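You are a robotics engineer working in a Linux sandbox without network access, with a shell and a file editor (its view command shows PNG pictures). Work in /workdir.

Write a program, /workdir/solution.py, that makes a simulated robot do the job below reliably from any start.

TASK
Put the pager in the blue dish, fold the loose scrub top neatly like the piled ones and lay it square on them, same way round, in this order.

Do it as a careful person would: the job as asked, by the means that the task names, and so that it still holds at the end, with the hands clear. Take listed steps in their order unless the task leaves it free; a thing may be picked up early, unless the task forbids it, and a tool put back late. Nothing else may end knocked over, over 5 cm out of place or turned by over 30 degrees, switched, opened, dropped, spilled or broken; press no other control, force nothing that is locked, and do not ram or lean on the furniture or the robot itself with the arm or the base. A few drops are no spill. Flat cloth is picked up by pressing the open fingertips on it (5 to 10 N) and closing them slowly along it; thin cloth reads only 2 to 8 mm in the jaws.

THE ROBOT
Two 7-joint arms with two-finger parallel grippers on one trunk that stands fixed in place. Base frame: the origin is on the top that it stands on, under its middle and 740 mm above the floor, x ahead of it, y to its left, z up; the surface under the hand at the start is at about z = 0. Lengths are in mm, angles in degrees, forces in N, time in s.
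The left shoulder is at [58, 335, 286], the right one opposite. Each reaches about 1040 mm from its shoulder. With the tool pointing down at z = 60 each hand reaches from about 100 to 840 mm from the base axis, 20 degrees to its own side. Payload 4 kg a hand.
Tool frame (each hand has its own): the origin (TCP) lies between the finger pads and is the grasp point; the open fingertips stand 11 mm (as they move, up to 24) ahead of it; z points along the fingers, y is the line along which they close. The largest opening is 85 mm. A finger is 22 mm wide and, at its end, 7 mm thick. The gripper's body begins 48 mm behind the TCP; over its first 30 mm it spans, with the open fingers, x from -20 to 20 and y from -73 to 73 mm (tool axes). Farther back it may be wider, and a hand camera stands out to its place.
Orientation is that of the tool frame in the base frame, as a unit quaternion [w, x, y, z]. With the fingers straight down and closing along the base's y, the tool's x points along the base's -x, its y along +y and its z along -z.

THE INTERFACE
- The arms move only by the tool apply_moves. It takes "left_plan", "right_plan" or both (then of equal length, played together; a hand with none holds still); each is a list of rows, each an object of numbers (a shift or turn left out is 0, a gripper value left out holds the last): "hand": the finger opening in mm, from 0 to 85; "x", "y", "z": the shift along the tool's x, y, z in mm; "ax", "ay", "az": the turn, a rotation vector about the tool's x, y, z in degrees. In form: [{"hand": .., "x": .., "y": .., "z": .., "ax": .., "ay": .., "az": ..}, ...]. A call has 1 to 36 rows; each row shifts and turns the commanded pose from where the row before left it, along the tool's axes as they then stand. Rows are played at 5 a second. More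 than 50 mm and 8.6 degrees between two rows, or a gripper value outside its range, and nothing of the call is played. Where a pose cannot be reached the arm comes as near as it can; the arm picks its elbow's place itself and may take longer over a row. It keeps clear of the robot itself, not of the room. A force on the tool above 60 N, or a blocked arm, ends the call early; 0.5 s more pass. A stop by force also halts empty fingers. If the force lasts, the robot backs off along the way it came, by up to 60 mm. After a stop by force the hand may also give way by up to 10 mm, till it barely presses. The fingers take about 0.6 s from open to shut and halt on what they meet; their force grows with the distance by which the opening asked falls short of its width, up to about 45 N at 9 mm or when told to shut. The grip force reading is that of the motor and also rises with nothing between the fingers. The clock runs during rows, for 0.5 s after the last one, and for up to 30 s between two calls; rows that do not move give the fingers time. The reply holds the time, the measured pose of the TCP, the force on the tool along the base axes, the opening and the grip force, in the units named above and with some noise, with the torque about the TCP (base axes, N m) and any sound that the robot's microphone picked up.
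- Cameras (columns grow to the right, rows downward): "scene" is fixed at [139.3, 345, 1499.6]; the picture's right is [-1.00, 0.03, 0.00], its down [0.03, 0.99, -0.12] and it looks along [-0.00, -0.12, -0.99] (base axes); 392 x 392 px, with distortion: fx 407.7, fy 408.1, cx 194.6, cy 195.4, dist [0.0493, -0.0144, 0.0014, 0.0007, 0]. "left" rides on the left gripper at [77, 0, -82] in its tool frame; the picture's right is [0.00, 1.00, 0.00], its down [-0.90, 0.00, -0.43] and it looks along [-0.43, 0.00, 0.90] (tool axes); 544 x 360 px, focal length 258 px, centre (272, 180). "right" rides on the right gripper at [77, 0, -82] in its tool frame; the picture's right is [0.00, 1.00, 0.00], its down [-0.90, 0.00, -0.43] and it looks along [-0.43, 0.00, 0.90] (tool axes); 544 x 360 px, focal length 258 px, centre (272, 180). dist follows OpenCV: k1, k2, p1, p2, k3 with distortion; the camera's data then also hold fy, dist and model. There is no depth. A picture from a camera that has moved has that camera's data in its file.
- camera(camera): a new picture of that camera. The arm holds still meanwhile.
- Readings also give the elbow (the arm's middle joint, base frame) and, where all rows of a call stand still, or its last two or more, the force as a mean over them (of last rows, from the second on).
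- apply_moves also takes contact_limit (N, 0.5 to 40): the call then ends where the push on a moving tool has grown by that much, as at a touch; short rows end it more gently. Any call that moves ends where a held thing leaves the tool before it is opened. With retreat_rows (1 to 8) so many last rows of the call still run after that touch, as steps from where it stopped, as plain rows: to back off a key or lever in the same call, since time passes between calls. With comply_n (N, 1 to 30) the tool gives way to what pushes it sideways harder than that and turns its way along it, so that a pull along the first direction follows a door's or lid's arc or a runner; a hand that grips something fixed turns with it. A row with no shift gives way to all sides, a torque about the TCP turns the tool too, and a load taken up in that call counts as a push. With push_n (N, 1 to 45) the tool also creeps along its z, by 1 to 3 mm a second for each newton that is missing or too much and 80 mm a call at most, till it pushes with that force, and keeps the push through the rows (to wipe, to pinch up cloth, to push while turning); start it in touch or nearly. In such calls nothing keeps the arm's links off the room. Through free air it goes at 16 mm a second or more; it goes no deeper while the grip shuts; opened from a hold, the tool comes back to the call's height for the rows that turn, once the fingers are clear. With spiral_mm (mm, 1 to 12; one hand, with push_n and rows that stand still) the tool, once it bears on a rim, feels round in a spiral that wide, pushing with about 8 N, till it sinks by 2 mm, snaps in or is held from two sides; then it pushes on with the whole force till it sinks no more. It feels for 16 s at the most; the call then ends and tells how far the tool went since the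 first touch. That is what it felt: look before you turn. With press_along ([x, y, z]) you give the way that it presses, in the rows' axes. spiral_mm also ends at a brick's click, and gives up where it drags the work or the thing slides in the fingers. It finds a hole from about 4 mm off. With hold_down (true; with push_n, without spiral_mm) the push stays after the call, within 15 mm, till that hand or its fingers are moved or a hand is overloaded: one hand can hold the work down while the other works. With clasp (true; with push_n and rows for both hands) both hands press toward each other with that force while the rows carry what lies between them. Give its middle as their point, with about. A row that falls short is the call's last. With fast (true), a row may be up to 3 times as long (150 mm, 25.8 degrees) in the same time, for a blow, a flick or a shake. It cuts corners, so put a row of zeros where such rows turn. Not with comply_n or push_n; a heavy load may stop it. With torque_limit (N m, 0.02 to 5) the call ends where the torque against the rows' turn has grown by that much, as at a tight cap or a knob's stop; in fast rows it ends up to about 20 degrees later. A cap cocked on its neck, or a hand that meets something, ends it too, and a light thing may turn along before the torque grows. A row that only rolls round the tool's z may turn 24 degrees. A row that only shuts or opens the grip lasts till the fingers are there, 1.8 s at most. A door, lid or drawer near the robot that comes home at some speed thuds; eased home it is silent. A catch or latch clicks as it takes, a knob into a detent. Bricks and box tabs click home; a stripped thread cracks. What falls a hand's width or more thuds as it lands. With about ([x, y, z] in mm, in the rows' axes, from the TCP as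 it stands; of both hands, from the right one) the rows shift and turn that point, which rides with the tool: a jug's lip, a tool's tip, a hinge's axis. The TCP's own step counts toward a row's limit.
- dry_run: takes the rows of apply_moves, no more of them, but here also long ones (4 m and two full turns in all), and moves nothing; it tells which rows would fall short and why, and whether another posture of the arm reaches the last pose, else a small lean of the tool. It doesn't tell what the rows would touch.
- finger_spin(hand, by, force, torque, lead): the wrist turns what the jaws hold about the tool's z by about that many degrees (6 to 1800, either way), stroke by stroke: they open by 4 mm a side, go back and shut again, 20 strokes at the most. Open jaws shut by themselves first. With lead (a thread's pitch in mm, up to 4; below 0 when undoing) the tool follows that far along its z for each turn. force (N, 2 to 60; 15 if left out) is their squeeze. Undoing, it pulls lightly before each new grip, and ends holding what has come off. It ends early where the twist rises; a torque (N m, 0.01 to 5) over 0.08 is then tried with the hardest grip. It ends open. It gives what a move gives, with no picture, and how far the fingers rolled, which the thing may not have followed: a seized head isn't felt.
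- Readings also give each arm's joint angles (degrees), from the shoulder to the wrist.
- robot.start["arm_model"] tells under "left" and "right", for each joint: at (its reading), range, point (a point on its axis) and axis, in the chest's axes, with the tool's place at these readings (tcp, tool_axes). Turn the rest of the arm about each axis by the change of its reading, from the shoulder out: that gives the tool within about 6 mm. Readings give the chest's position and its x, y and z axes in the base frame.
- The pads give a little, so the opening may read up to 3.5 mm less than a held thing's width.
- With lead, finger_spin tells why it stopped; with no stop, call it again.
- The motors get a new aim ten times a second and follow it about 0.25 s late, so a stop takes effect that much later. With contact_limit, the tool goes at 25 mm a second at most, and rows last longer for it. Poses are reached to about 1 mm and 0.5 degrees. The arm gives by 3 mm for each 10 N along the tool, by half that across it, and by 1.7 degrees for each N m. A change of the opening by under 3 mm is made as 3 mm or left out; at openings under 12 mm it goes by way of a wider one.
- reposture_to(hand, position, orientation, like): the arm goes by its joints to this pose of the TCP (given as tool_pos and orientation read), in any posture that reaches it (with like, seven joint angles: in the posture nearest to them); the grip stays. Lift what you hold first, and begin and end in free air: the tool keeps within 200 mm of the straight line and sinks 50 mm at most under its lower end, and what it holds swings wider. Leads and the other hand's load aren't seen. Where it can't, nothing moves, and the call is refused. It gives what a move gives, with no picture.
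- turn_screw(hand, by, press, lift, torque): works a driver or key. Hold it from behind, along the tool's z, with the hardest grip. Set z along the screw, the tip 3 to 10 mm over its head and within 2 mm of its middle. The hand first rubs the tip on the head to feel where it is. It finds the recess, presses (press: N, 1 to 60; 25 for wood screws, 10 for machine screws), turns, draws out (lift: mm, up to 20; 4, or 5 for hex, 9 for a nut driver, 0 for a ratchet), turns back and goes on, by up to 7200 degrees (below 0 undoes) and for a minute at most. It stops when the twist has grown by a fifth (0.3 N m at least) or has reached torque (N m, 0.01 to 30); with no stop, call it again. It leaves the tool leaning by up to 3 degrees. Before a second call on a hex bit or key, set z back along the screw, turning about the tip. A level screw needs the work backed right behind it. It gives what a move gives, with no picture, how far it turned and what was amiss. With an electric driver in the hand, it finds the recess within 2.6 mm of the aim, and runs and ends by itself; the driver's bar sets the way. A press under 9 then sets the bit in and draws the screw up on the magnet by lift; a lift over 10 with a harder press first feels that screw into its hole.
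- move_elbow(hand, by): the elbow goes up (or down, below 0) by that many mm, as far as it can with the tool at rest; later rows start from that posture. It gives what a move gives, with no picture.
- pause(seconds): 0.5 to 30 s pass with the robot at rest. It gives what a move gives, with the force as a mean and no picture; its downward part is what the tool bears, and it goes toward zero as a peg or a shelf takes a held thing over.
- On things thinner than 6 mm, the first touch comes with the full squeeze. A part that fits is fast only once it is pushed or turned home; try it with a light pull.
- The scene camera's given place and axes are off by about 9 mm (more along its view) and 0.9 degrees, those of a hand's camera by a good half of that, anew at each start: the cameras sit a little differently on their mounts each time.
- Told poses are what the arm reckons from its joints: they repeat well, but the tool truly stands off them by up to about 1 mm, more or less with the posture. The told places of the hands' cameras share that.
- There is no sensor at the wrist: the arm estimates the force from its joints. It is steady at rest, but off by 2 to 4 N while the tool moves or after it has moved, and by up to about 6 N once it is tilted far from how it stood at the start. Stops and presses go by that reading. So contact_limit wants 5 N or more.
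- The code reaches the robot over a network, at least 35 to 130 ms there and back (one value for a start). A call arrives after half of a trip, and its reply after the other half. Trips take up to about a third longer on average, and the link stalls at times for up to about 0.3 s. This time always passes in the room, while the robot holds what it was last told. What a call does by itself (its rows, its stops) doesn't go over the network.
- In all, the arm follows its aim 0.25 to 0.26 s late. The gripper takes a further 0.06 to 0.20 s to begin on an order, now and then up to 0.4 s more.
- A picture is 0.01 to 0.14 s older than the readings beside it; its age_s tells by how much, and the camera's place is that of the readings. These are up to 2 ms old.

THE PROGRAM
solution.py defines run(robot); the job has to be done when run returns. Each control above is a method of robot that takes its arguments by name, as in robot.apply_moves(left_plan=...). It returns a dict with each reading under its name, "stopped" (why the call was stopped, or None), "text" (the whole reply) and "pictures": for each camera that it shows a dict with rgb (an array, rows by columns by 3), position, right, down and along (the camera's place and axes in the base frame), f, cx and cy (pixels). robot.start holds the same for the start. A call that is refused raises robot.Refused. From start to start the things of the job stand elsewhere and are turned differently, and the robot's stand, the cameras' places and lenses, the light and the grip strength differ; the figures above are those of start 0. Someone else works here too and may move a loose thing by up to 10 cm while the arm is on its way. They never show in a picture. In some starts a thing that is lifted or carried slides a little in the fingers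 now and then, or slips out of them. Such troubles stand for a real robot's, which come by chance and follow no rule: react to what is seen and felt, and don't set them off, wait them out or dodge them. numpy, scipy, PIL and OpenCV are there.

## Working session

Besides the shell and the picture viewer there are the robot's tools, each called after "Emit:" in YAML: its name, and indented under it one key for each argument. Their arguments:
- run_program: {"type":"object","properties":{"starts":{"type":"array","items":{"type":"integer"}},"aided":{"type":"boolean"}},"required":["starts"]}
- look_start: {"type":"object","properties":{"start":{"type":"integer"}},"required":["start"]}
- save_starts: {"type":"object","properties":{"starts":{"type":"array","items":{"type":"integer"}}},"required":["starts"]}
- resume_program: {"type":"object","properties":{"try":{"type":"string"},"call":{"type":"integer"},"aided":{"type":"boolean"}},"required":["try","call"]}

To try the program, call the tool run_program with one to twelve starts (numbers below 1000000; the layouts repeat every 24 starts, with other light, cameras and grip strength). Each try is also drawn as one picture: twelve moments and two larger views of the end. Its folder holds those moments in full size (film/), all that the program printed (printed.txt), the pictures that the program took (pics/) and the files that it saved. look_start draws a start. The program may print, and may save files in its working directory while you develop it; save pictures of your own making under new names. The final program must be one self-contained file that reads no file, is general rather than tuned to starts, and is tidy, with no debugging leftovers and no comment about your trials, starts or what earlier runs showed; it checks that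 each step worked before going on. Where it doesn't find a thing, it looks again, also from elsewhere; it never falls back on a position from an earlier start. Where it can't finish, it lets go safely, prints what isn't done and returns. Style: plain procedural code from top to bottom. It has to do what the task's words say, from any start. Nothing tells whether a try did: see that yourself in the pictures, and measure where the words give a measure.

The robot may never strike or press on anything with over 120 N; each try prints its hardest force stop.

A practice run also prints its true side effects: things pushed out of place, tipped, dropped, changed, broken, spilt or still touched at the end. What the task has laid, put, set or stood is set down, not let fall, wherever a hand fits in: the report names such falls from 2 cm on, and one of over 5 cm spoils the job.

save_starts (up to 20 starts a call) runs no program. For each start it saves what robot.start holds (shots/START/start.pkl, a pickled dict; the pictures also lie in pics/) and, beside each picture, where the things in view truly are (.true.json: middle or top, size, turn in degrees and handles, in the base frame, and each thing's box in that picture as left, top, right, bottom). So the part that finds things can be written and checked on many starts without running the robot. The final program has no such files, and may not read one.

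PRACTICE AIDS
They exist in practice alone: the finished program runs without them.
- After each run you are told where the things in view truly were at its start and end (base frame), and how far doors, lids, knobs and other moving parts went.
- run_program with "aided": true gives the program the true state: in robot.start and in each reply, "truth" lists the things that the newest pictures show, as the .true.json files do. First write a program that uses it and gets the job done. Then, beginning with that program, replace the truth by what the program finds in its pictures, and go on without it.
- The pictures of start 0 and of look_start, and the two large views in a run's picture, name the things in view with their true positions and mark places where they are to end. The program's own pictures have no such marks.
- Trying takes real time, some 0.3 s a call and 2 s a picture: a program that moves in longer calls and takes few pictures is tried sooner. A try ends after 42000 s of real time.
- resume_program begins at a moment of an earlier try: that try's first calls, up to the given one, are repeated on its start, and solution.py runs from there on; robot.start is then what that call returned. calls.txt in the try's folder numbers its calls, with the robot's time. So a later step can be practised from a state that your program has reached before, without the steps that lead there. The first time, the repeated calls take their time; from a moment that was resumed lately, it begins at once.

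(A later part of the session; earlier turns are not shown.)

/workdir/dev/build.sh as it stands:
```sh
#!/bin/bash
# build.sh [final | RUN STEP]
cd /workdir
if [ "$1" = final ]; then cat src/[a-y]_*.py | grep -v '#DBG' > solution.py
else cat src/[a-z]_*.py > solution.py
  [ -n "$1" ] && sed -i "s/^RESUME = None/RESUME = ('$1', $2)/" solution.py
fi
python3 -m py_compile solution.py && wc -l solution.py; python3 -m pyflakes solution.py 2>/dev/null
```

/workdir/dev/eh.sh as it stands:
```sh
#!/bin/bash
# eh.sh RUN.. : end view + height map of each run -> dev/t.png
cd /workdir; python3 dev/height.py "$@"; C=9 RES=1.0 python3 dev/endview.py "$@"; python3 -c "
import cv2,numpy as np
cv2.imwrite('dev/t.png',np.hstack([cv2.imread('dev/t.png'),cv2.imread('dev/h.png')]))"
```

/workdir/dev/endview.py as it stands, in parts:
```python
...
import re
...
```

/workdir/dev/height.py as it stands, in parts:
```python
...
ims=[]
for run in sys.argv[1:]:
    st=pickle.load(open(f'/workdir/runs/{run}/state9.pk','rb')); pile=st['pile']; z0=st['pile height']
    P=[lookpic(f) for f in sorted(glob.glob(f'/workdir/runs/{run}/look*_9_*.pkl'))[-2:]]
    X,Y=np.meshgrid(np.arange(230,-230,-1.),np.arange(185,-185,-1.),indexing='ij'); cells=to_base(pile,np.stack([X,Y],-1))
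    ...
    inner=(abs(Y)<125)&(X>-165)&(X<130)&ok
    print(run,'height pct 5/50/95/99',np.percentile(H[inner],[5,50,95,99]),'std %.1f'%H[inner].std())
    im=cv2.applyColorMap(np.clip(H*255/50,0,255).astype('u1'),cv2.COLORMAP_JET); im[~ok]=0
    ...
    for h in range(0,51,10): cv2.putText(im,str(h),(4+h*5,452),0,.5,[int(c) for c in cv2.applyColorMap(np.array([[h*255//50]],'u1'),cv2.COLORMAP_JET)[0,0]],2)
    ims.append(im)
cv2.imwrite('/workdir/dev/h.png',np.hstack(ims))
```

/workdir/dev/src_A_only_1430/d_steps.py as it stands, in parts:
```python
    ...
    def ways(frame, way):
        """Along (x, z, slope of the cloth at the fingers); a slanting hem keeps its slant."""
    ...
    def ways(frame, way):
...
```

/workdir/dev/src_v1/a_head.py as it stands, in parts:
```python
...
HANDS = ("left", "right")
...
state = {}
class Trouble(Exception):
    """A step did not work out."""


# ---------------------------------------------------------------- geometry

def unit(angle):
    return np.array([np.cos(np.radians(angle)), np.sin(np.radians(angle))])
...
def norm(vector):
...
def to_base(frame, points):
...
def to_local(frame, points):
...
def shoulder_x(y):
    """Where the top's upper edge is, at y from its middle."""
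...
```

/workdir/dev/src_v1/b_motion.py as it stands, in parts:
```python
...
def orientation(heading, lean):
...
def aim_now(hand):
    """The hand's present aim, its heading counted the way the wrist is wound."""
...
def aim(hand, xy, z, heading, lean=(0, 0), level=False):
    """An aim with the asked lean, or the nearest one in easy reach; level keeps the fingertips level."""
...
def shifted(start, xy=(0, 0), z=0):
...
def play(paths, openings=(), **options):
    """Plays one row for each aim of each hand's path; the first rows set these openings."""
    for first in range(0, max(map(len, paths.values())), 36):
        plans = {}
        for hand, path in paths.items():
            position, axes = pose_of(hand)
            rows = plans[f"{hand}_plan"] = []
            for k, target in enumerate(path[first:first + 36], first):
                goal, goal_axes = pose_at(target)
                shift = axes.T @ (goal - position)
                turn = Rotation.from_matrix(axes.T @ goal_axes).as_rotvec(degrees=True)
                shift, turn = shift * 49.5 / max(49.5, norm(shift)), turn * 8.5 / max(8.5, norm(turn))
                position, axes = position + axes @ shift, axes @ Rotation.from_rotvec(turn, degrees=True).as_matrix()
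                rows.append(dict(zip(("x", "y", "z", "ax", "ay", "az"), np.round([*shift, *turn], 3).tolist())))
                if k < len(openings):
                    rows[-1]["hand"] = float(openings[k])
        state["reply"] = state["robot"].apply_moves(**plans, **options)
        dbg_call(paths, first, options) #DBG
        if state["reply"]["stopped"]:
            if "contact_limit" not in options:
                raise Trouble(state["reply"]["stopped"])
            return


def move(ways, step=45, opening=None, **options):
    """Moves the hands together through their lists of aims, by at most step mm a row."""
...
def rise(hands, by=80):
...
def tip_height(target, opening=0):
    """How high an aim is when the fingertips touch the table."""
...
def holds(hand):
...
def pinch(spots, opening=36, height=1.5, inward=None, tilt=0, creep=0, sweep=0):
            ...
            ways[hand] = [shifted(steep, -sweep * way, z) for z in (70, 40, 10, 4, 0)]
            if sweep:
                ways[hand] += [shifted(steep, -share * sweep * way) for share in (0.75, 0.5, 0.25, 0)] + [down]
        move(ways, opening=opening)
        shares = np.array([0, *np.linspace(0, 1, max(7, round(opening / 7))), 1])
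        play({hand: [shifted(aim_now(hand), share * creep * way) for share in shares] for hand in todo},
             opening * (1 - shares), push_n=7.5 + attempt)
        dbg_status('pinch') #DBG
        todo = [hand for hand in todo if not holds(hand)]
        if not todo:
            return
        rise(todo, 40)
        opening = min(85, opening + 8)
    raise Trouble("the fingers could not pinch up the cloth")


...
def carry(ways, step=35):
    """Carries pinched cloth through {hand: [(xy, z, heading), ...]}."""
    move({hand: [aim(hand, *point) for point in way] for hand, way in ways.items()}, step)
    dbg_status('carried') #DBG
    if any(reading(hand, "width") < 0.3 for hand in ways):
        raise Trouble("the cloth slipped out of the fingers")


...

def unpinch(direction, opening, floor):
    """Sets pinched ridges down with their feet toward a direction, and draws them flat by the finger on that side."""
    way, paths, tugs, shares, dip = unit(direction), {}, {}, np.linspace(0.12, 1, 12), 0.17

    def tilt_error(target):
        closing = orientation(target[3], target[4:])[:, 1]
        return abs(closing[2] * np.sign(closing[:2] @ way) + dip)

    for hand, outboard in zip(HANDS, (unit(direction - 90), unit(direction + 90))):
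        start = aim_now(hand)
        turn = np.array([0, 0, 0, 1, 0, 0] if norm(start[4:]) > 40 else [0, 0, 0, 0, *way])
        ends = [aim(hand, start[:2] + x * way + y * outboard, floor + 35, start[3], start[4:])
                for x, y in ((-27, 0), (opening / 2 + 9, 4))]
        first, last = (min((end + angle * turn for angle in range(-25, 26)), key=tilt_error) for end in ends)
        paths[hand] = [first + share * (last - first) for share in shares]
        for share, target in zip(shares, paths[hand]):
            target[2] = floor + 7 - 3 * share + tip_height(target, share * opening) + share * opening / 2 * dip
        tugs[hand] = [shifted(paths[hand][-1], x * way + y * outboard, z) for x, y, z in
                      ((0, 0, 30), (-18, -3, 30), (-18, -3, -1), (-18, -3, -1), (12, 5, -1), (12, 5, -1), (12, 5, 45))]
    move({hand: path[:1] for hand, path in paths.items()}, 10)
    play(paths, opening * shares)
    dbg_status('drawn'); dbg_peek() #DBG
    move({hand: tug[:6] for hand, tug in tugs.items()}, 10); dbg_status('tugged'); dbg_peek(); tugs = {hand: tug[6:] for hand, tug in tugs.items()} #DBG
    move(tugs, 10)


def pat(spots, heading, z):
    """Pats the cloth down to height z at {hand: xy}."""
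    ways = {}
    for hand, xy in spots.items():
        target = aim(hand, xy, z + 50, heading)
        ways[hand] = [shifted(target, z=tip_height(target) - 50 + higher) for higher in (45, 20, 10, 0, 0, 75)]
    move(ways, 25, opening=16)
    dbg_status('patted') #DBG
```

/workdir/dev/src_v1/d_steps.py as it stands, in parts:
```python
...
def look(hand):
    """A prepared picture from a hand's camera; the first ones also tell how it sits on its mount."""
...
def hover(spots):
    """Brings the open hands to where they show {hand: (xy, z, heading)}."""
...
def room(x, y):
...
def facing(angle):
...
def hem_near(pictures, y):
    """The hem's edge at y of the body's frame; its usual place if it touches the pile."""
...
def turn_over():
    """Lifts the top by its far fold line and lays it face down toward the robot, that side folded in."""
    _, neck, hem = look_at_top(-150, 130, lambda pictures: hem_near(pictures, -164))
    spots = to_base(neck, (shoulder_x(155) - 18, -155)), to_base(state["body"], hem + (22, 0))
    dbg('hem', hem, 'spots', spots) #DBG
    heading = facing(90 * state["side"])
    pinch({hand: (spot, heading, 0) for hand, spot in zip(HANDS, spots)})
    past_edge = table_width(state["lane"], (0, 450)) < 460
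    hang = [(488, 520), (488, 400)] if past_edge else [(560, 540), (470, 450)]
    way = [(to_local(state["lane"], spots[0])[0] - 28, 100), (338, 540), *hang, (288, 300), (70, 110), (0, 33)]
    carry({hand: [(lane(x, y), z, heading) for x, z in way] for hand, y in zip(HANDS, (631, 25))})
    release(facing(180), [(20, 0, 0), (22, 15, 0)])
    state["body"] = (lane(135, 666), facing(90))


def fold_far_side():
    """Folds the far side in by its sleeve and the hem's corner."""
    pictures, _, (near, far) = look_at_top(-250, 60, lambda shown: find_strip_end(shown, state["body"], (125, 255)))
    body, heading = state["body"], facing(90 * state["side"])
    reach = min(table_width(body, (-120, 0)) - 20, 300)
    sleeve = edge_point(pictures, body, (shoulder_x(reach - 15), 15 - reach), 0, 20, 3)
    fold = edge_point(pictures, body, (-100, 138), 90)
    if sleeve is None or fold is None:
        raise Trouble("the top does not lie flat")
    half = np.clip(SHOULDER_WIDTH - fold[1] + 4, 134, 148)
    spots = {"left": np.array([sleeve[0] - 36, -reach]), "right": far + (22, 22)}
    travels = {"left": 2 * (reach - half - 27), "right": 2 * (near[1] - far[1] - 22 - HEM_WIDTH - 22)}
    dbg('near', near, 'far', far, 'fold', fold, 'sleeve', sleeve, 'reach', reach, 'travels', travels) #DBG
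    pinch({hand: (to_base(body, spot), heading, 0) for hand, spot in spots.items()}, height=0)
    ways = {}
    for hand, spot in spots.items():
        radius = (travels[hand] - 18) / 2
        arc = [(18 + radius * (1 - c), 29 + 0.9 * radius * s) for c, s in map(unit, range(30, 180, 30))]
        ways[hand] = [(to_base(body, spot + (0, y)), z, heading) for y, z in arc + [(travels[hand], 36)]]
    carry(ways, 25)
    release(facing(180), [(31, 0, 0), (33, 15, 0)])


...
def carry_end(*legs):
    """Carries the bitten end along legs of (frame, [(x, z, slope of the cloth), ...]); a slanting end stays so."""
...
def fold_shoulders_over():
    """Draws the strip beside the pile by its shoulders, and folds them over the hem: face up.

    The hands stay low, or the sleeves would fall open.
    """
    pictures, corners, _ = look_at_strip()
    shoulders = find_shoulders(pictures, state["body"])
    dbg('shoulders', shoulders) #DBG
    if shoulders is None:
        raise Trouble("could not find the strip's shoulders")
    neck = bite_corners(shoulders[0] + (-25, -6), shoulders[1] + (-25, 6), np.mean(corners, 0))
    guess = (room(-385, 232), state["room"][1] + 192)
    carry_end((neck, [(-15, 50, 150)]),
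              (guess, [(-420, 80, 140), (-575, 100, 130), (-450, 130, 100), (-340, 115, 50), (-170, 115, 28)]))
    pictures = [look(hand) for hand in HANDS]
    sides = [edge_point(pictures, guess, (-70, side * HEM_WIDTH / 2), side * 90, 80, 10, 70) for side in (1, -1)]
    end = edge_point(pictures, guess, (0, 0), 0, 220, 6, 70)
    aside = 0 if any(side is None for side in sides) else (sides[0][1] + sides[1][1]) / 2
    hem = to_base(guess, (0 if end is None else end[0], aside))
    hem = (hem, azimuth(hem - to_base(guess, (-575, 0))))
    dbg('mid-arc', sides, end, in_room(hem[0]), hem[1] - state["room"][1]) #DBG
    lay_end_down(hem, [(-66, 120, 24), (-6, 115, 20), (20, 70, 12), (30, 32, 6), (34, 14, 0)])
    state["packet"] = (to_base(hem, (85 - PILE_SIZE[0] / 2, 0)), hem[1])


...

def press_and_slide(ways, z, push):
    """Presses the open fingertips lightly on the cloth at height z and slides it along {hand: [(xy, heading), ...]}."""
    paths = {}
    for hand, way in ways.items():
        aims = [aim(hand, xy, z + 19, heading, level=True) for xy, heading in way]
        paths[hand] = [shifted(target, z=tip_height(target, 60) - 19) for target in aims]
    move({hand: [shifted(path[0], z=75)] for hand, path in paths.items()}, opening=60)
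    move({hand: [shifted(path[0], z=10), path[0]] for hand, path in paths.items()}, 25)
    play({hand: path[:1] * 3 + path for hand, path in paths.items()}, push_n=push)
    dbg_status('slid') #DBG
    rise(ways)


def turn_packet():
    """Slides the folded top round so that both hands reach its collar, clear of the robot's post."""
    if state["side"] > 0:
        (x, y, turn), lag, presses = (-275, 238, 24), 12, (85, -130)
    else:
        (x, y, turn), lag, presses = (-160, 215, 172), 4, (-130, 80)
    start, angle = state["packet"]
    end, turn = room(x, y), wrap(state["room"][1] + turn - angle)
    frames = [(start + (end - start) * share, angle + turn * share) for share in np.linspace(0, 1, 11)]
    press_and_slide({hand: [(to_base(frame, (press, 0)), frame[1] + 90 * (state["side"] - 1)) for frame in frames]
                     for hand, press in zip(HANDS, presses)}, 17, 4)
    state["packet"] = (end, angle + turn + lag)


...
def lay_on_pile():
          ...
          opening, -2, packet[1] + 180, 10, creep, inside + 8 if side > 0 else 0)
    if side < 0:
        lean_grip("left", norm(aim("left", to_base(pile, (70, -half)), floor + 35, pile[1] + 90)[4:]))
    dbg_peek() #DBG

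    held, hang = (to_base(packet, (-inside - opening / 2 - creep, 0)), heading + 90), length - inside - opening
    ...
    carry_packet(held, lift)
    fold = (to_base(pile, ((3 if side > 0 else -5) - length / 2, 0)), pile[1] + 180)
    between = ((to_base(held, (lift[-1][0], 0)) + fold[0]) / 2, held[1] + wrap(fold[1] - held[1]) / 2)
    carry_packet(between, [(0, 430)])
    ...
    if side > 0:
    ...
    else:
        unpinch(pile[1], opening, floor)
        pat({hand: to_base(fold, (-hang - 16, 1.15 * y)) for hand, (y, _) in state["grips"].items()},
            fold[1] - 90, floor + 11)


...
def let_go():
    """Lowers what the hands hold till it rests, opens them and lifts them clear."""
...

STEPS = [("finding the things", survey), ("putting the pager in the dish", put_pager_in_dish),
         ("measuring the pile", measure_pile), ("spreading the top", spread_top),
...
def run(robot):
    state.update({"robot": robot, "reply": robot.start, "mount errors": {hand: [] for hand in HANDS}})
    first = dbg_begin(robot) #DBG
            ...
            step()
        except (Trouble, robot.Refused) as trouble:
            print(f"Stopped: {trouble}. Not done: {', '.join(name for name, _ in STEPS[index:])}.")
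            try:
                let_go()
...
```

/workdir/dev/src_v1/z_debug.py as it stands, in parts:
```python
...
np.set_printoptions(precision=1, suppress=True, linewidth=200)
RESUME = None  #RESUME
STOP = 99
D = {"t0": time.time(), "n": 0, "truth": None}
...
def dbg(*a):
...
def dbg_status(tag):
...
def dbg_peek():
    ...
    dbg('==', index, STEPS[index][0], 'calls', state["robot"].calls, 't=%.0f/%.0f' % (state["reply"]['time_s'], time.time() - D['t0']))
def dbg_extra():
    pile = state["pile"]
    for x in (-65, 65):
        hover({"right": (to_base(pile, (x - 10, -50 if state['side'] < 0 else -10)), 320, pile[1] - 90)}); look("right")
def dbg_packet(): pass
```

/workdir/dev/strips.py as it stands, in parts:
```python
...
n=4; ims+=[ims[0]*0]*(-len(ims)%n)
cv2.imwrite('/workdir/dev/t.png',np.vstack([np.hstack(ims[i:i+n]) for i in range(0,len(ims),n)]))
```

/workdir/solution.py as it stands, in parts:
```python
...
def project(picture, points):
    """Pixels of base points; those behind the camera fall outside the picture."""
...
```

```bash
cd /workdir && python3 - <<'EOF'
def sub(path, a, b):
    s=open(path).read()
    assert s.count(a)==1, (path, a, s.count(a))
    open(path,'w').write(s.replace(a,b))
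A,B,Dd='src/a_head.py','src/b_motion.py','src/d_steps.py'
sub(A,'''    """A step did not work out."""
''','''    """A step did not work out."""


class Slip(Trouble):
    """What the fingers held has left them."""
''')
sub(B,'''        if state["reply"]["stopped"]:
            if "contact_limit" not in options:
                raise Trouble(state["reply"]["stopped"])
            return
''','''        stopped = state["reply"]["stopped"]
        if stopped and "contact_limit" in options:
            return
        if stopped:
            raise Slip("it slipped out of the fingers") if "left the tool" in stopped else Trouble(stopped)
''')
sub(B,'''        todo = [hand for hand in todo if not holds(hand)]
        if not todo:
''','''        state["pinches"].update({hand: aim_now(hand) for hand in todo})
        todo = [hand for hand in todo if not holds(hand)]
        if not todo:
''')
sub(B,'''        raise Trouble("the cloth slipped out of the fingers")''','''        raise Slip("it slipped out of the fingers")''')
s=open(B).read()
i=s.index('def unpinch(')
s=s[:i]+'''def unpinch(direction, opening, floor):
    """Sets pinched ridges down with their feet toward a direction, and draws them out by the finger on that side."""
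    way, paths, shares, dip = unit(direction), {}, np.linspace(0.12, 1, 12), 0.17

    def tilt_error(target):
        closing = orientation(target[3], target[4:])[:, 1]
        return abs(closing[2] * np.sign(closing[:2] @ way) + dip)

    for hand, outboard in zip(HANDS, (unit(direction - 90), unit(direction + 90))):
        start = aim_now(hand)
        turn = np.array([0, 0, 0, 1, 0, 0] if norm(start[4:]) > 40 else [0, 0, 0, 0, *way])
        ends = [aim(hand, start[:2] + x * way + y * outboard, floor + 35, start[3], start[4:])
                for x, y in ((-27, 0), (opening / 2 + 3, 4))]
        first, last = (min((end + angle * turn for angle in range(-25, 26)), key=tilt_error) for end in ends)
        paths[hand] = [first + share * (last - first) for share in shares]
        for share, target in zip(shares, paths[hand]):
            target[2] = floor + 7 - 3 * share + tip_height(target, share * opening) + share * opening / 2 * dip
    move({hand: path[:1] for hand, path in paths.items()}, 10)
    play(paths, opening * shares)
    dbg_status('drawn'); dbg_peek() #DBG
    rise(HANDS)


def press_and_slide(ways, z, push, opening):
    """Presses the fingertips lightly on the cloth at height z and slides it along {hand: [(xy, heading), ...]}."""
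    paths = {}
    for hand, way in ways.items():
        aims = [aim(hand, xy, z + 19, heading, level=True) for xy, heading in way]
        paths[hand] = [shifted(target, z=tip_height(target, opening) - 19) for target in aims]
    move({hand: [shifted(path[0], z=75)] for hand, path in paths.items()}, opening=opening)
    move({hand: [shifted(path[0], z=10), path[0]] for hand, path in paths.items()}, 25)
    play({hand: path[:1] * 3 + path for hand, path in paths.items()}, push_n=push)
    dbg_status('slid') #DBG
    rise(ways)


'''
open(B,'w').write(s)
s=open(Dd).read()
i=s.index('def press_and_slide('); j=s.index('def turn_packet(')
s=s[:i]+s[j:]
open(Dd,'w').write(s)
sub(Dd,'''zip(HANDS, presses)}, 17, 4)''','''zip(HANDS, presses)}, 17, 4, 60)''')
sub(Dd,'''        pat({hand: to_base(fold, (-hang - 16, 1.15 * y)) for hand, (y, _) in state["grips"].items()},
            fold[1] - 90, floor + 11)
''','''        hover({"left": (room(-200, 400), 300, facing(0))})
        dbg_extra(81) #DBG
        for y in (half + 10, -half - 10):
            stroke = [(to_base(fold, (-hang - x, y)), fold[1] - 90) for x in range(52, 89, 6)]
            press_and_slide({"right": stroke}, floor + 8, 5, 0)
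''')
sub(Dd,'''fold = (to_base(pile, ((3 if side > 0 else -5) - length / 2, 0)), pile[1] + 180)''','''fold = (to_base(pile, ((8 if side > 0 else -5) - length / 2, 0)), pile[1] + 180)''')
sub(Dd,'''- 20, 300)''','''- 20, 275)''')
sub(Dd,'''hem_near(pictures, -164))
    spots = to_base(neck, (shoulder_x(155) - 18, -155))''','''hem_near(pictures, -161))
    spots = to_base(neck, (shoulder_x(152) - 18, -152))''')
sub(Dd,'''STEPS = [("finding''','''def attempt(step):
    """Does a step. If the cloth slips out, lays it back where it was taken and begins the step anew."""
    for _ in range(2):
        try:
            return step()
        except Slip as slip:
            print(f"Taking the top anew: {slip}.")
            dbg_status('SLIP'); dbg_peek() #DBG
            holding = [hand for hand in HANDS if holds(hand)]
            if holding:
                move({hand: [shifted(state["pinches"][hand], z=z) for z in (40, 4)] for hand in holding}, 25)
            let_go()
    return step()


STEPS = [("finding''')
sub(Dd,'''            step()
        except (Trouble, robot.Refused) as trouble:
            print(f"Stopped''','''            attempt(step)
        except (Trouble, robot.Refused) as trouble:
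            print(f"Stopped''')
sub(Dd,'''state.update({"robot": robot, "reply": robot.start, "mount errors": {hand: [] for hand in HANDS}})''','''state.update({"robot": robot, "reply": robot.start, "pinches": {}, "mount errors": {hand: [] for hand in HANDS}})''')
sub('src/z_debug.py','''def dbg_extra():
    pile = state["pile"]
    for x in (-65, 65):
        hover({"right": (to_base(pile, (x - 10, -50 if state['side'] < 0 else -10)), 320, pile[1] - 90)}); look("right")
''','''def dbg_extra(tag=91):
    pile = state["pile"]; step, D['step'] = D['step'], tag; back = aim_now("right"); heading = pile[1] + (90 if tag < 90 else -90)
    for x in (-65, 65):
        hover({"right": (to_base(pile, (x - 10, 10 if tag < 90 else -50 if state['side'] < 0 else -10)), 320, heading)}); look("right")
    D['step'] = step
''')
EOF
grep -n "slipped" src/*.py; sed -n '/^def lay_on_pile/,/^def check_result/p' src/d_steps.py | tail -32
cat > dev/x_211.py <<'EOF'

_bite_first = [True]
_orig_fso = fold_shoulders_over
def fold_shoulders_over():
    if _bite_first[0]:
        _bite_first[0] = False
        shares = np.array([0, *np.linspace(0, 1, 7), 1]); dbg_status('down')
        play({hand: [aim_now(hand) for share in shares] for hand in HANDS}, 42 * (1 - shares), push_n=7.5)
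        dbg_status('pinch'); dbg_peek()
        state["pinches"].update({hand: aim_now(hand) for hand in HANDS})
        spots = {hand: aim_now(hand)[:2] for hand in HANDS}; middle = (spots["left"] + spots["right"]) / 2
        neck = (middle, aim_now("left")[3] - 90); state["bites"] = {hand: to_local(neck, spot) for hand, spot in spots.items()}
        dbg('neck', neck, state["bites"], state["body"])
        guess = (room(-385, 232), state["room"][1] + 192)
        carry_end((neck, [(-15, 50, 150)]), (guess, [(-420, 80, 140)]))
        dbg('NO SLIP'); raise Slip('test')
    _orig_fso()
EOF
dev/exp.sh dev/x_211.py; sed -i "s/^RESUME = None/RESUME = ('060_start211', 6)/" solution.py; grep -n "^RESUME" solution.py; cat > /tmp/hp.py <<'EOF'
s=open('/workdir/dev/height.py').read()
s=s.replace("for run in sys.argv[1:]:","for run,tag in [(r,t) for r in sys.argv[1:] for t in sorted({f.split('_')[-2] for f in glob.glob(f'/workdir/runs/{r}/look*_[89][0-9]_r.pkl')})]:")
s=s.replace("look*_9_*.pkl'))[-2:]]","look*_{tag}_r.pkl'))[-2:]]").replace("print(run,","print(run,tag,")
s=s.replace("    ims.append(im)","    o=np.clip(ortho*140./np.median(P[1]['rgb'][...,1][P[1]['cloth']>.5]),0,255).astype('u1')[...,::-1].copy(); p=P[1]; px=project(p,np.concatenate([cells,np.full(X.shape+(1,),float(z0+16))],-1)).astype('f4'); flat=np.clip(cv2.remap(p['rgb'],px[...,0],px[...,1],cv2.INTER_CUBIC)*140./np.median(p['rgb'][...,1][p['cloth']>.5]),0,255).astype('u1')[...,::-1].copy(); cv2.polylines(flat,[pts],False,(0,0,255),1); cv2.putText(flat,run+' '+tag,(4,14),0,.5,(0,255,255),1); ims.append(np.vstack([flat,im]))")
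s=s.replace("dev/h.png',np","dev/t.png',np")
open('/workdir/dev/hmap.py','w').write(s)
EOF
python3 /tmp/hp.py
```

```text
src/b_motion.py:95:            raise Slip("it slipped out of the fingers") if "left the tool" in stopped else Trouble(stopped)
src/b_motion.py:202:        raise Slip("it slipped out of the fingers")
src/d_steps.py:183:        raise Trouble("the pager slipped out of the fingers")
    state["grips"] = {"left": (half, 0 if side > 0 else 42), "right": (-half, 0)}
    opening, creep = 85, 36
    inside = float(np.clip(hem + 35 - opening, 5 if side > 0 else 26, 30))
    dbg('inside', inside) #DBG
    spots = {hand: to_base(packet, (-inside - opening / 2, y * side)) for hand, (y, _) in state["grips"].items()}
    pinch({hand: (spot, heading, 0) for hand, spot in spots.items()},
          opening, -2, packet[1] + 180, 10, creep, inside + 8 if side > 0 else 0)
    if side < 0:
        lean_grip("left", norm(aim("left", to_base(pile, (70, -half)), floor + 35, pile[1] + 90)[4:]))
    dbg_peek() #DBG

    held, hang = (to_base(packet, (-inside - opening / 2 - creep, 0)), heading + 90), length - inside - opening
    lift = [(-10, 60), (-50, 190), (-110, 310), (-130, 400)] if side > 0 else [(0, 400)]
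    carry_packet(held, lift)
    fold = (to_base(pile, ((8 if side > 0 else -5) - length / 2, 0)), pile[1] + 180)
    between = ((to_base(held, (lift[-1][0], 0)) + fold[0]) / 2, held[1] + wrap(fold[1] - held[1]) / 2)
    carry_packet(between, [(0, 430)])
    landing = fold if side > 0 else (to_base(fold, (5, 15)), fold[1])
    carry_packet(landing, [(30, hang + 70), (30, hang + 25), (20, hang - 10), (-25, hang - 55)], floor)
    carry_packet(fold, [(-120, hang - 130), (70 - hang, 90), (-hang, 25) if side > 0 else (8 - hang, 50)], floor)
    if side > 0:
        release(pile[1], [(44, 0, 12), (88 + inside, -4, 24), (123 + inside, -12, 24)])
    else:
        unpinch(pile[1], opening, floor)
        hover({"left": (room(-200, 400), 300, facing(0))})
        dbg_extra(81) #DBG
        for y in (half + 10, -half - 10):
            stroke = [(to_base(fold, (-hang - x, y)), fold[1] - 90) for x in range(52, 89, 6)]
            press_and_slide({"right": stroke}, floor + 8, 5, 0)


def check_result():
built
1256:RESUME = ('060_start211', 6)  #RESUME
```

```bash
cd /workdir && time (timeout 550 python3 dev/mock.py B 19 2>&1 | tail -25 | cut -c1-170)
```

```text
      ! left [418. -71.  26.] strain 0 lean 66 [ 44. -49.] rel 1
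  leaned 66 t=161/7  |l [418, -71, 26] w4 F[0, 0, 0] j3=0 |r [559, -238, 21] w4 F[0, 0, 0] j3=0
      ! left [422. -74. 419.] strain 49 lean 64 [ 28. -31.] rel 1
  carried t=164/7  |l [422, -74, 419] w4 F[0, 0, 0] j3=0 |r [562, -235, 424] w4 F[0, 0, 0] j3=0
      ! left [ 581. -172.  449.] strain 0 lean 42 [ 30. -29.] rel 5
  carried t=166/7  |l [581, -172, 449] w4 F[0, 0, 0] j3=0 |r [737, -308, 452] w4 F[0, 0, 0] j3=0
      ! left [ 719. -280.  263.] strain 0 lean 52 [ 33. -33.] rel 14
      ! right [ 893. -385.  266.] strain 0 lean 46 [32. -6.] rel 39
  carried t=169/7  |l [719, -280, 263] w4 F[0, 0, 0] j3=0 |r [893, -385, 266] w4 F[0, 0, 0] j3=0
      ! left [ 628. -470.  122.] strain 0 lean 63 [ 38. -50.] rel 26
      ! right [ 808. -579.  132.] strain 0 lean 31 [16. -6.] rel 24
  carried t=172/7  |l [628, -470, 122] w4 F[0, 0, 0] j3=0 |r [808, -579, 132] w4 F[0, 0, 0] j3=0
      ! left [ 636. -454.   86.] strain 0 lean 65 [ 39. -52.] rel 20
      ! left [ 602. -506.   83.] strain 0 lean 75 [ 42. -62.] rel 3
  drawn t=176/7  |l [602, -506, 83] w85.0 F[0, 0, 0] j3=0 |r [788, -623, 83] w85.0 F[0, 0, 0] j3=0
      ! left [ 602. -506.  163.] strain 0 lean 75 [ 42. -62.] rel 3
      ! left [381. -19. 300.] strain 0 lean 69 [-0. -0.] rel 46
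  slid t=188/7  |l [381, -19, 300] w85.0 F[0, 0, 0] j3=0 |r [583, -563, 90] w4 F[0, 0, 0] j3=0
  slid t=194/7  |l [381, -19, 300] w85.0 F[0, 0, 0] j3=0 |r [771, -667, 92] w4 F[0, 0, 0] j3=0
== 9 checking that it lies square calls 118 t=195/7
      ! right [ 650. -465.  440.] strain 15 lean 16 [11. -3.] rel 163
lettering [-5.5 -2.3] -0.09575 overhang [-16.8   4.1]
      ! right [ 721. -395.  320.] strain 0 lean 10 [ 8. -0.] rel 161
      ! right [ 680. -510.  320.] strain 0 lean 7 [ 4. -2.] rel 167
The pager is in the dish and the folded top lies on the pile.
real	0m8.082s
user	0m7.893s
sys	0m0.457s
```

Emit:
resume_program:
  try: "060_start211"
  call: 67
  aided: true

```text
start 211: the program ran to its end; ended at 313 s after 74 calls; force stops 0; side effects: none; picture: runs/061_start211/film.png
truly, at the start (base frame, mm): pager middle [428.0, -456.0, 10.0], turned 155.0 degrees; dish top [46.0, 163.0, 4.0], turned 144.0 degrees; teal scrub top middle [305.0, -89.0, 7.0], its own corners (two of the hem, then the upper outer ends) [[371.0, 188.0, 2.0], [572.0, -265.0, 2.0], [575.0, -246.0, 5.0], [227.0, -84.0, 9.0]], the middle of its top edge [385.0, 88.0, 6.0], 49% lying open; folded teal scrub top middle [751.0, -487.0, 49.0], turned 151.0 degrees; folded teal scrub top middle [740.0, -487.0, 29.0], turned 152.0 degrees; folded teal scrub top middle [744.0, -497.0, 9.0], turned 149.0 degrees
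truly, at the end (base frame, mm): teal scrub top middle [762.0, -464.0, 72.0], its own corners (two of the hem, then the upper outer ends) [[758.0, -570.0, 75.0], [669.0, -525.0, 83.0], [775.0, -510.0, 64.0], [833.0, -497.0, 71.0]], the middle of its top edge [691.0, -621.0, 61.0], 30% lying open; folded teal scrub top middle [751.0, -487.0, 49.0], turned 151.0 degrees; folded teal scrub top middle [740.0, -487.0, 29.0], turned 152.0 degrees; folded teal scrub top middle [744.0, -497.0, 9.0], turned 149.0 degrees; long red sample tube middle [1020.0, -529.0, 59.0], turned 135.0 degrees
Taking the top anew: it slipped out of the fingers.
The pager is in the dish and the folded top lies on the pile.
```

```bash
cd /workdir; cut -c1-190 runs/061_start211/log.txt | grep -v "TRUE\|mount" | head -70; python3 dev/hmap.py 061_start211
```

```text
== 6 folding it across calls 0 t=166/1311
  down t=166/1311  |l [172, 147, 27] w42.4 F[1, 1, 2] j3=-21 |r [443, 135, 26] w42.0 F[-1, -1, 2] j3=-46
  pinch t=174/1432  |l [172, 146, 29] w4.8 F[0, 0, 8] j3=-22 |r [444, 135, 28] w8.4 F[0, -2, 8] j3=-46
neck ([304.8 139.3] -92.9) {left: [   1.4 -139.3], right: [ -1.4 139.3]} ([303.7 169. ] 87)
   STOPPED stopped in row 4 (right hand): the held thing left the tool; the commanded pose is now the
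   SHORT left 256.7 27.1 [478. 160. 103. -34.   0.   0.] (37.8 23.3 -8.2 135 3.1 30.4 -40.3)
   SHORT right 250.1 26.3 [708.   8. 105. -34.   6.   2.] (27.6 62.9 -47.9 62.8 44.8 70.4 -80)
  SLIP t=176/1456 STOP |l [222, 159, 76] w4.4 F[-1, 0, 1] j3=-8 |r [487, 125, 76] w0.0 F[0, 0, -1] j3=-48
   STOPPED stopped in row 1 (left hand): the force on the tool changed by as much as was asked; the c
  outline cloth moved [11.6 -1. ] 2.2 share 0.82
neck [305.3 180.6] 2.2
strip ([-649.5  151.5] [-661.  -136.5]) ([-150.   140.5] [-150.  -146.5]) ([ -40.  -140.5] [ -70.  -145.5] [-100.  -147.5] [-130.  -146.5])
shoulders [[  -4.5  148.5]
 [   5.5 -140.5]]
  pinch t=200/1678  |l [169, 159, 29] w3.6 F[1, 0, 8] j3=-24 |r [439, 156, 28] w8.4 F[1, -1, 8] j3=-47
  carried t=208/1801  |l [343, -42, 135] w3.6 F[2, 0, 1] j3=-15 |r [564, -204, 136] w4.4 F[1, -1, -1] j3=-51
mid-arc ([-70. 165.] [ -70. -127.]) [21.5  0. ] [-402.1  208.9] -166.2
  carried t=212/1866  |l [231, -245, 39] w3.6 F[0, 1, 2] j3=-12 |r [458, -399, 39] w4.4 F[0, 0, 3] j3=-46
== 7 turning the packet calls 25 t=217/1916
  slid t=226/1976  |l [638, -42, 24] w60.9 F[0, -1, 4] j3=2 |r [469, -167, 25] w61.1 F[-2, -4, 4] j3=-58
== 8 laying it on the pile calls 29 t=227/1995
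   CORNERS ((-166 -127 7) (175 -145 12) (184 129 13) (-151 155 11)) neck (191 10) H ((112 50) (99 -60)) 0.3
   untwist right [ 648. -463.  440.  151.   11.    1.] (-29.1 47 -75.5 28.1 55.2 110.2 147.9)
   -> (-23.6 40.3 -35.1 28.3 21.9 104.4 156.9)
  packet L 377 W 288 287 [[   8.5  145.5]
 [   4.5 -133.5]]
   untwist left [503. -92. 440. -50.   8. -11.] (37.2 36 -15.2 33.9 7.8 97.5 3.5)
   -> (45.1 35.1 9.3 34.4 -8.9 97.7 9.7)
packet ([ 378.7 -234.4] -144.8) length 361.4 near [[  -3.5  145.5]
 [  -1.5 -137.5]]
inside 30
  pinch t=254/2117  |l [410, -98, 31] w10.5 F[0, -1, 8] j3=10 |r [526, -258, 32] w12.0 F[-5, -2, 8] j3=-1
  leaned 67 t=262/2355  |l [402, -79, 25] w10.1 F[0, -1, 9] j3=11 |r [526, -258, 32] w12.0 F[-4, -2, 8] j3=-1
   CORNERS ((-168 -123 8) (113 -117 6) (138 96 3) (-151 160 12)) neck (134 16) H ((94 46) (77 -54)) 0.25
  carried t=266/2460  |l [408, -84, 414] w9.7 F[-1, -1, 0] j3=-31 |r [528, -254, 419] w11.5 F[0, 0, -2] j3=7
  carried t=268/2523  |l [571, -175, 450] w9.7 F[1, -1, -1] j3=-21 |r [722, -315, 454] w11.1 F[-2, 0, 0] j3=6
  carried t=272/2591  |l [720, -278, 267] w9.7 F[2, -2, 1] j3=-14 |r [893, -384, 271] w11.1 F[-2, 1, 1] j3=2
  carried t=275/2668  |l [627, -473, 120] w9.7 F[0, 0, 1] j3=-6 |r [808, -580, 129] w11.1 F[-1, 0, 0] j3=4
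   SHORT left 9.8 1.5 [ 645. -472.   96.  -53.   37.  -53.] (51.5 80.1 -5.6 36.6 25.7 -2.7 -21.4)
   SHORT right 7.4 0.3 [ 822. -567.   91.  -28.   20.    1.] (-20.9 65.9 -1.2 37.3 -7.5 57.8 -4.7)
   SHORT left 7.8 1.4 [ 612. -526.   97.  -53.   42.  -64.] (62.3 87.9 22.5 31.3 1.1 -14.1 -26.5)
  drawn t=279/2784  |l [606, -505, 80] w85.3 F[2, 4, 8] j3=22 |r [789, -622, 78] w85.7 F[-1, 1, 3] j3=-3
   SHORT left 6.6 1 [ 617. -521.  176.  -54.   43.  -63.] (61.4 79.1 15.7 36.6 9.5 -11.1 -27.8)
  slid t=296/2872  |l [376, -15, 298] w85.3 F[1, 0, 1] j3=-8 |r [585, -566, 85] w0.0 F[1, 0, 5] j3=0
  slid t=303/2945  |l [376, -15, 298] w85.3 F[1, 0, 1] j3=-8 |r [774, -669, 87] w0.0 F[1, 2, 4] j3=2
== 9 checking that it lies square calls 68 t=304/2958
   CORNERS ((-192 138 71) (-181 -150 70) (133 -128 65) (147 135 57)) neck (144 10) H ((67 45) (70 -54)) 0.3
lettering [15.1  7.3] 6.291 overhang [ 6.9 14.3]
061_start211 81 height pct 5/50/95/99 [ 6.  22.5 42.  67.2] std 12.7
061_start211 91 height pct 5/50/95/99 [ 4.5 19.5 31.5 51. ] std 9.3
```

View /workdir/dev/t.png

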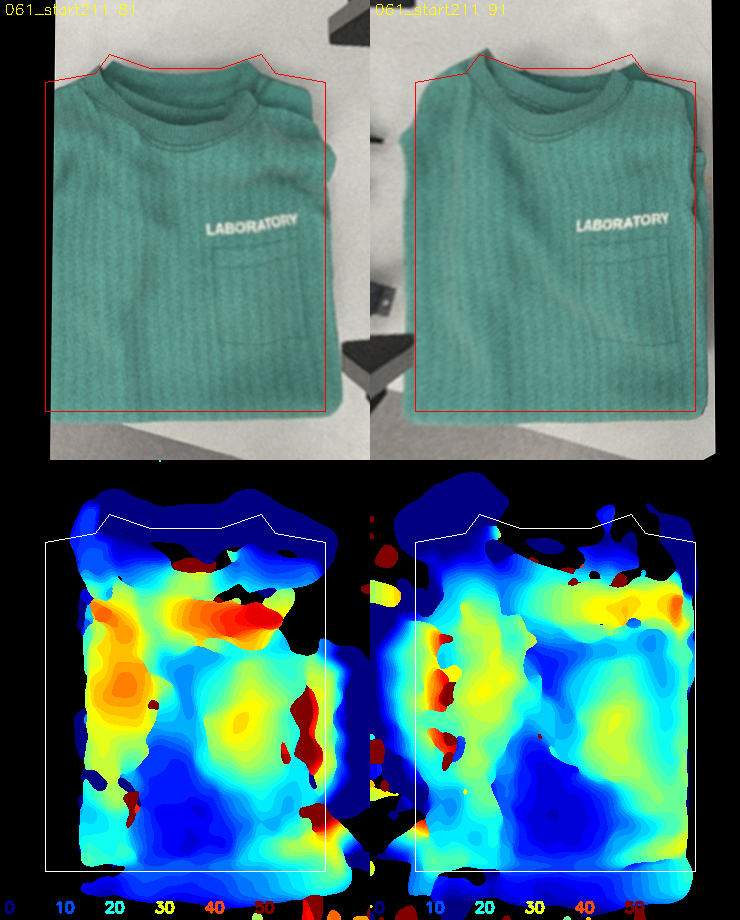

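```bash
cd /workdir; for r in runs/0{46,48,49,52,56,57}_*; do echo $r $(awk '/== 6/{f=1} /== 7/{f=0} f' $r/log.txt 2>/dev/null | grep -E "pinch|carried" | grep -o "w[0-9.]*" | tr '\n' ' '); done; dev/eh.sh 056_start29; grep -h "TRUE" runs/061_start211/log.txt | tail -2;  grep -h "TRUE" runs/056_start29/log.txt | tail -1; grep -h "TRUE" runs/046_start82/log.txt | tail -1
```

```text
runs/046_start64 w6.7 w6.7 w3.6 w2.7 w3.6 w2.7 w3.6 w2.7
runs/046_start82 w3.6 w8.4 w3.6 w3.2 w3.6 w3.2
runs/048_start64 w6.1 w4.8 w3.6 w2.3 w3.6 w2.3
runs/049_start64 w6.1 w6.1 w3.6 w2.7 w3.6 w2.7
runs/052_start64 w5.7 w5.2 w3.6 w2.7 w3.6 w2.7
runs/056_start29 w8.0 w6.3 w3.1 w4.5 w3.1 w4.5
runs/056_start51 w8.3 w6.8 w3.1 w6.0 w3.1 w6.0
runs/057_start64 w6.3 w5.2 w3.6 w2.7 w3.6 w2.7
056_start29 height pct 5/50/95/99 [ 4.5 15.  24.  52.5] std 8.2
   TRUE H- (756 -566 74) H+ (672 -521 84) T+ (776 -508 64) T- (834 -495 72) neck (706 -606 61) top 108
   TRUE H- (758 -570 75) H+ (669 -525 83) T+ (775 -510 64) T- (833 -497 71) neck (691 -621 61) top 102
   TRUE H- (264 -404 68) H+ (265 -263 67) T+ (327 -379 73) T- (305 -440 70) neck (218 -335 61) top 92
   TRUE H- (263 -370 68) H+ (289 -246 74) T+ (362 -361 75) T- (310 -380 68) neck (231 -297 61) top 95
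```

View /workdir/dev/t.png

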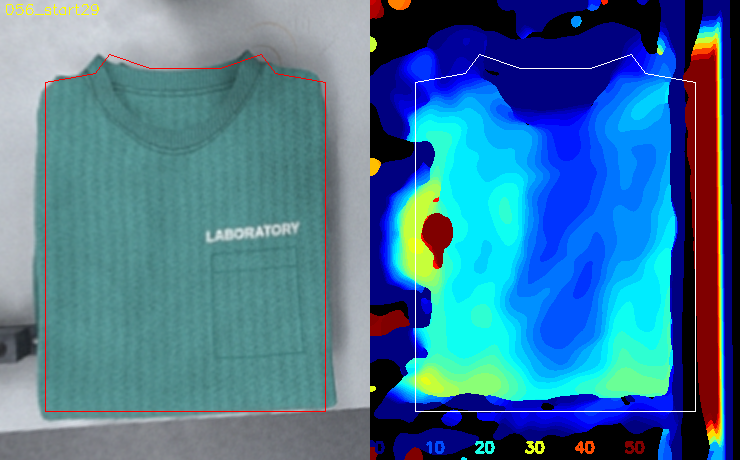

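```bash
cd /workdir && python3 - <<'EOF'
def sub(path, a, b):
    s=open(path).read()
    assert s.count(a)==1, (path, a, s.count(a))
    open(path,'w').write(s.replace(a,b))
Dd='src/d_steps.py'
sub(Dd,'''        for y in (half + 10, -half - 10):
            stroke = [(to_base(fold, (-hang - x, y)), fold[1] - 90) for x in range(52, 89, 6)]
            press_and_slide({"right": stroke}, floor + 8, 5, 0)
''','''        for y in (-half - 10, half + 10):
            stroke = [(to_base(pile, (x, y)), pile[1] + 90) for x in range(104, 150, 5)]
            press_and_slide({"right": stroke}, floor + 7, 5, 0)
''')
sub(Dd,'''shoulders[0] + (-25, -6), shoulders[1] + (-25, 6)''','''shoulders[0] + (-25, -9), shoulders[1] + (-25, 9)''')
EOF
dev/build.sh; timeout 100 python3 dev/mock.py B 15 2>&1 | tail -2
```

```text
1314 solution.py
      ! right [ 654. -511.  320.] strain 0 lean 3 [-0.  0.] rel 165
The pager is in the dish and the folded top lies on the pile.
```

Emit:
run_program:
  starts: [87,88]
  aided: true

```text
start 87: the program ran to its end; ended at 288 s after 125 calls; force stops 0; side effects: none; picture: runs/062_start87/film.png
truly, at the start (base frame, mm): pager middle [455.0, -462.0, 10.0], turned -171.0 degrees; dish top [127.0, 195.0, 4.0], turned 138.0 degrees; teal scrub top middle [319.0, -69.0, 7.0], its own corners (two of the hem, then the upper outer ends) [[405.0, 202.0, 2.0], [573.0, -264.0, 2.0], [578.0, -245.0, 5.0], [242.0, -59.0, 9.0]], the middle of its top edge [412.0, 102.0, 6.0], 49% lying open; blue dish middle [127.0, 195.0, 13.0], turned 138.0 degrees; folded teal scrub top middle [725.0, -490.0, 49.0], turned 149.0 degrees; folded teal scrub top middle [715.0, -492.0, 29.0], turned 150.0 degrees
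truly, at the end (base frame, mm): pager middle [127.0, 194.0, 14.0], turned 138.0 degrees; dish top [127.0, 195.0, 4.0], turned 138.0 degrees; teal scrub top middle [726.0, -486.0, 74.0], its own corners (two of the hem, then the upper outer ends) [[717.0, -602.0, 76.0], [632.0, -547.0, 91.0], [721.0, -567.0, 67.0], [791.0, -521.0, 76.0]], the middle of its top edge [662.0, -615.0, 60.0], 27% lying open; folded teal scrub top middle [711.0, -501.0, 49.0], turned 152.0 degrees; folded teal scrub top middle [699.0, -500.0, 29.0], turned 153.0 degrees; folded teal scrub top middle [704.0, -510.0, 9.0], turned 151.0 degrees; blue dish middle [127.0, 195.0, 13.0], turned 138.0 degrees; long red sample tube middle [1020.0, -529.0, 59.0], turned 135.0 degrees
The pager is in the dish and the folded top lies on the pile.

start 88: the program ran to its end; ended at 289 s after 128 calls; force stops 0; side effects: none; picture: runs/062_start88/film.png
truly, at the start (base frame, mm): pager middle [467.0, -475.0, 10.0], turned 148.0 degrees; dish top [76.0, 154.0, 4.0], turned 146.0 degrees; teal scrub top middle [306.0, -88.0, 7.0], its own corners (two of the hem, then the upper outer ends) [[390.0, 183.0, 2.0], [561.0, -282.0, 2.0], [565.0, -263.0, 5.0], [228.0, -79.0, 9.0]], the middle of its top edge [397.0, 83.0, 6.0], 49% lying open; folded teal scrub top middle [765.0, -453.0, 49.0], turned 144.0 degrees; folded teal scrub top middle [758.0, -459.0, 29.0], turned 145.0 degrees; folded teal scrub top middle [762.0, -469.0, 9.0], turned 142.0 degrees; blue dish middle [76.0, 154.0, 13.0], turned 146.0 degrees
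truly, at the end (base frame, mm): pager middle [74.0, 154.0, 14.0], turned -35.0 degrees; dish top [76.0, 154.0, 4.0], turned 146.0 degrees; teal scrub top middle [774.0, -437.0, 71.0], its own corners (two of the hem, then the upper outer ends) [[756.0, -550.0, 70.0], [666.0, -484.0, 79.0], [773.0, -496.0, 66.0], [839.0, -509.0, 67.0]], the middle of its top edge [664.0, -587.0, 61.0], 31% lying open; folded teal scrub top middle [764.0, -454.0, 49.0], turned 144.0 degrees; folded teal scrub top middle [758.0, -459.0, 29.0], turned 145.0 degrees; folded teal scrub top middle [762.0, -469.0, 9.0], turned 142.0 degrees; long red sample tube middle [1020.0, -529.0, 59.0], turned 135.0 degrees
The pager is in the dish and the folded top lies on the pile.
```

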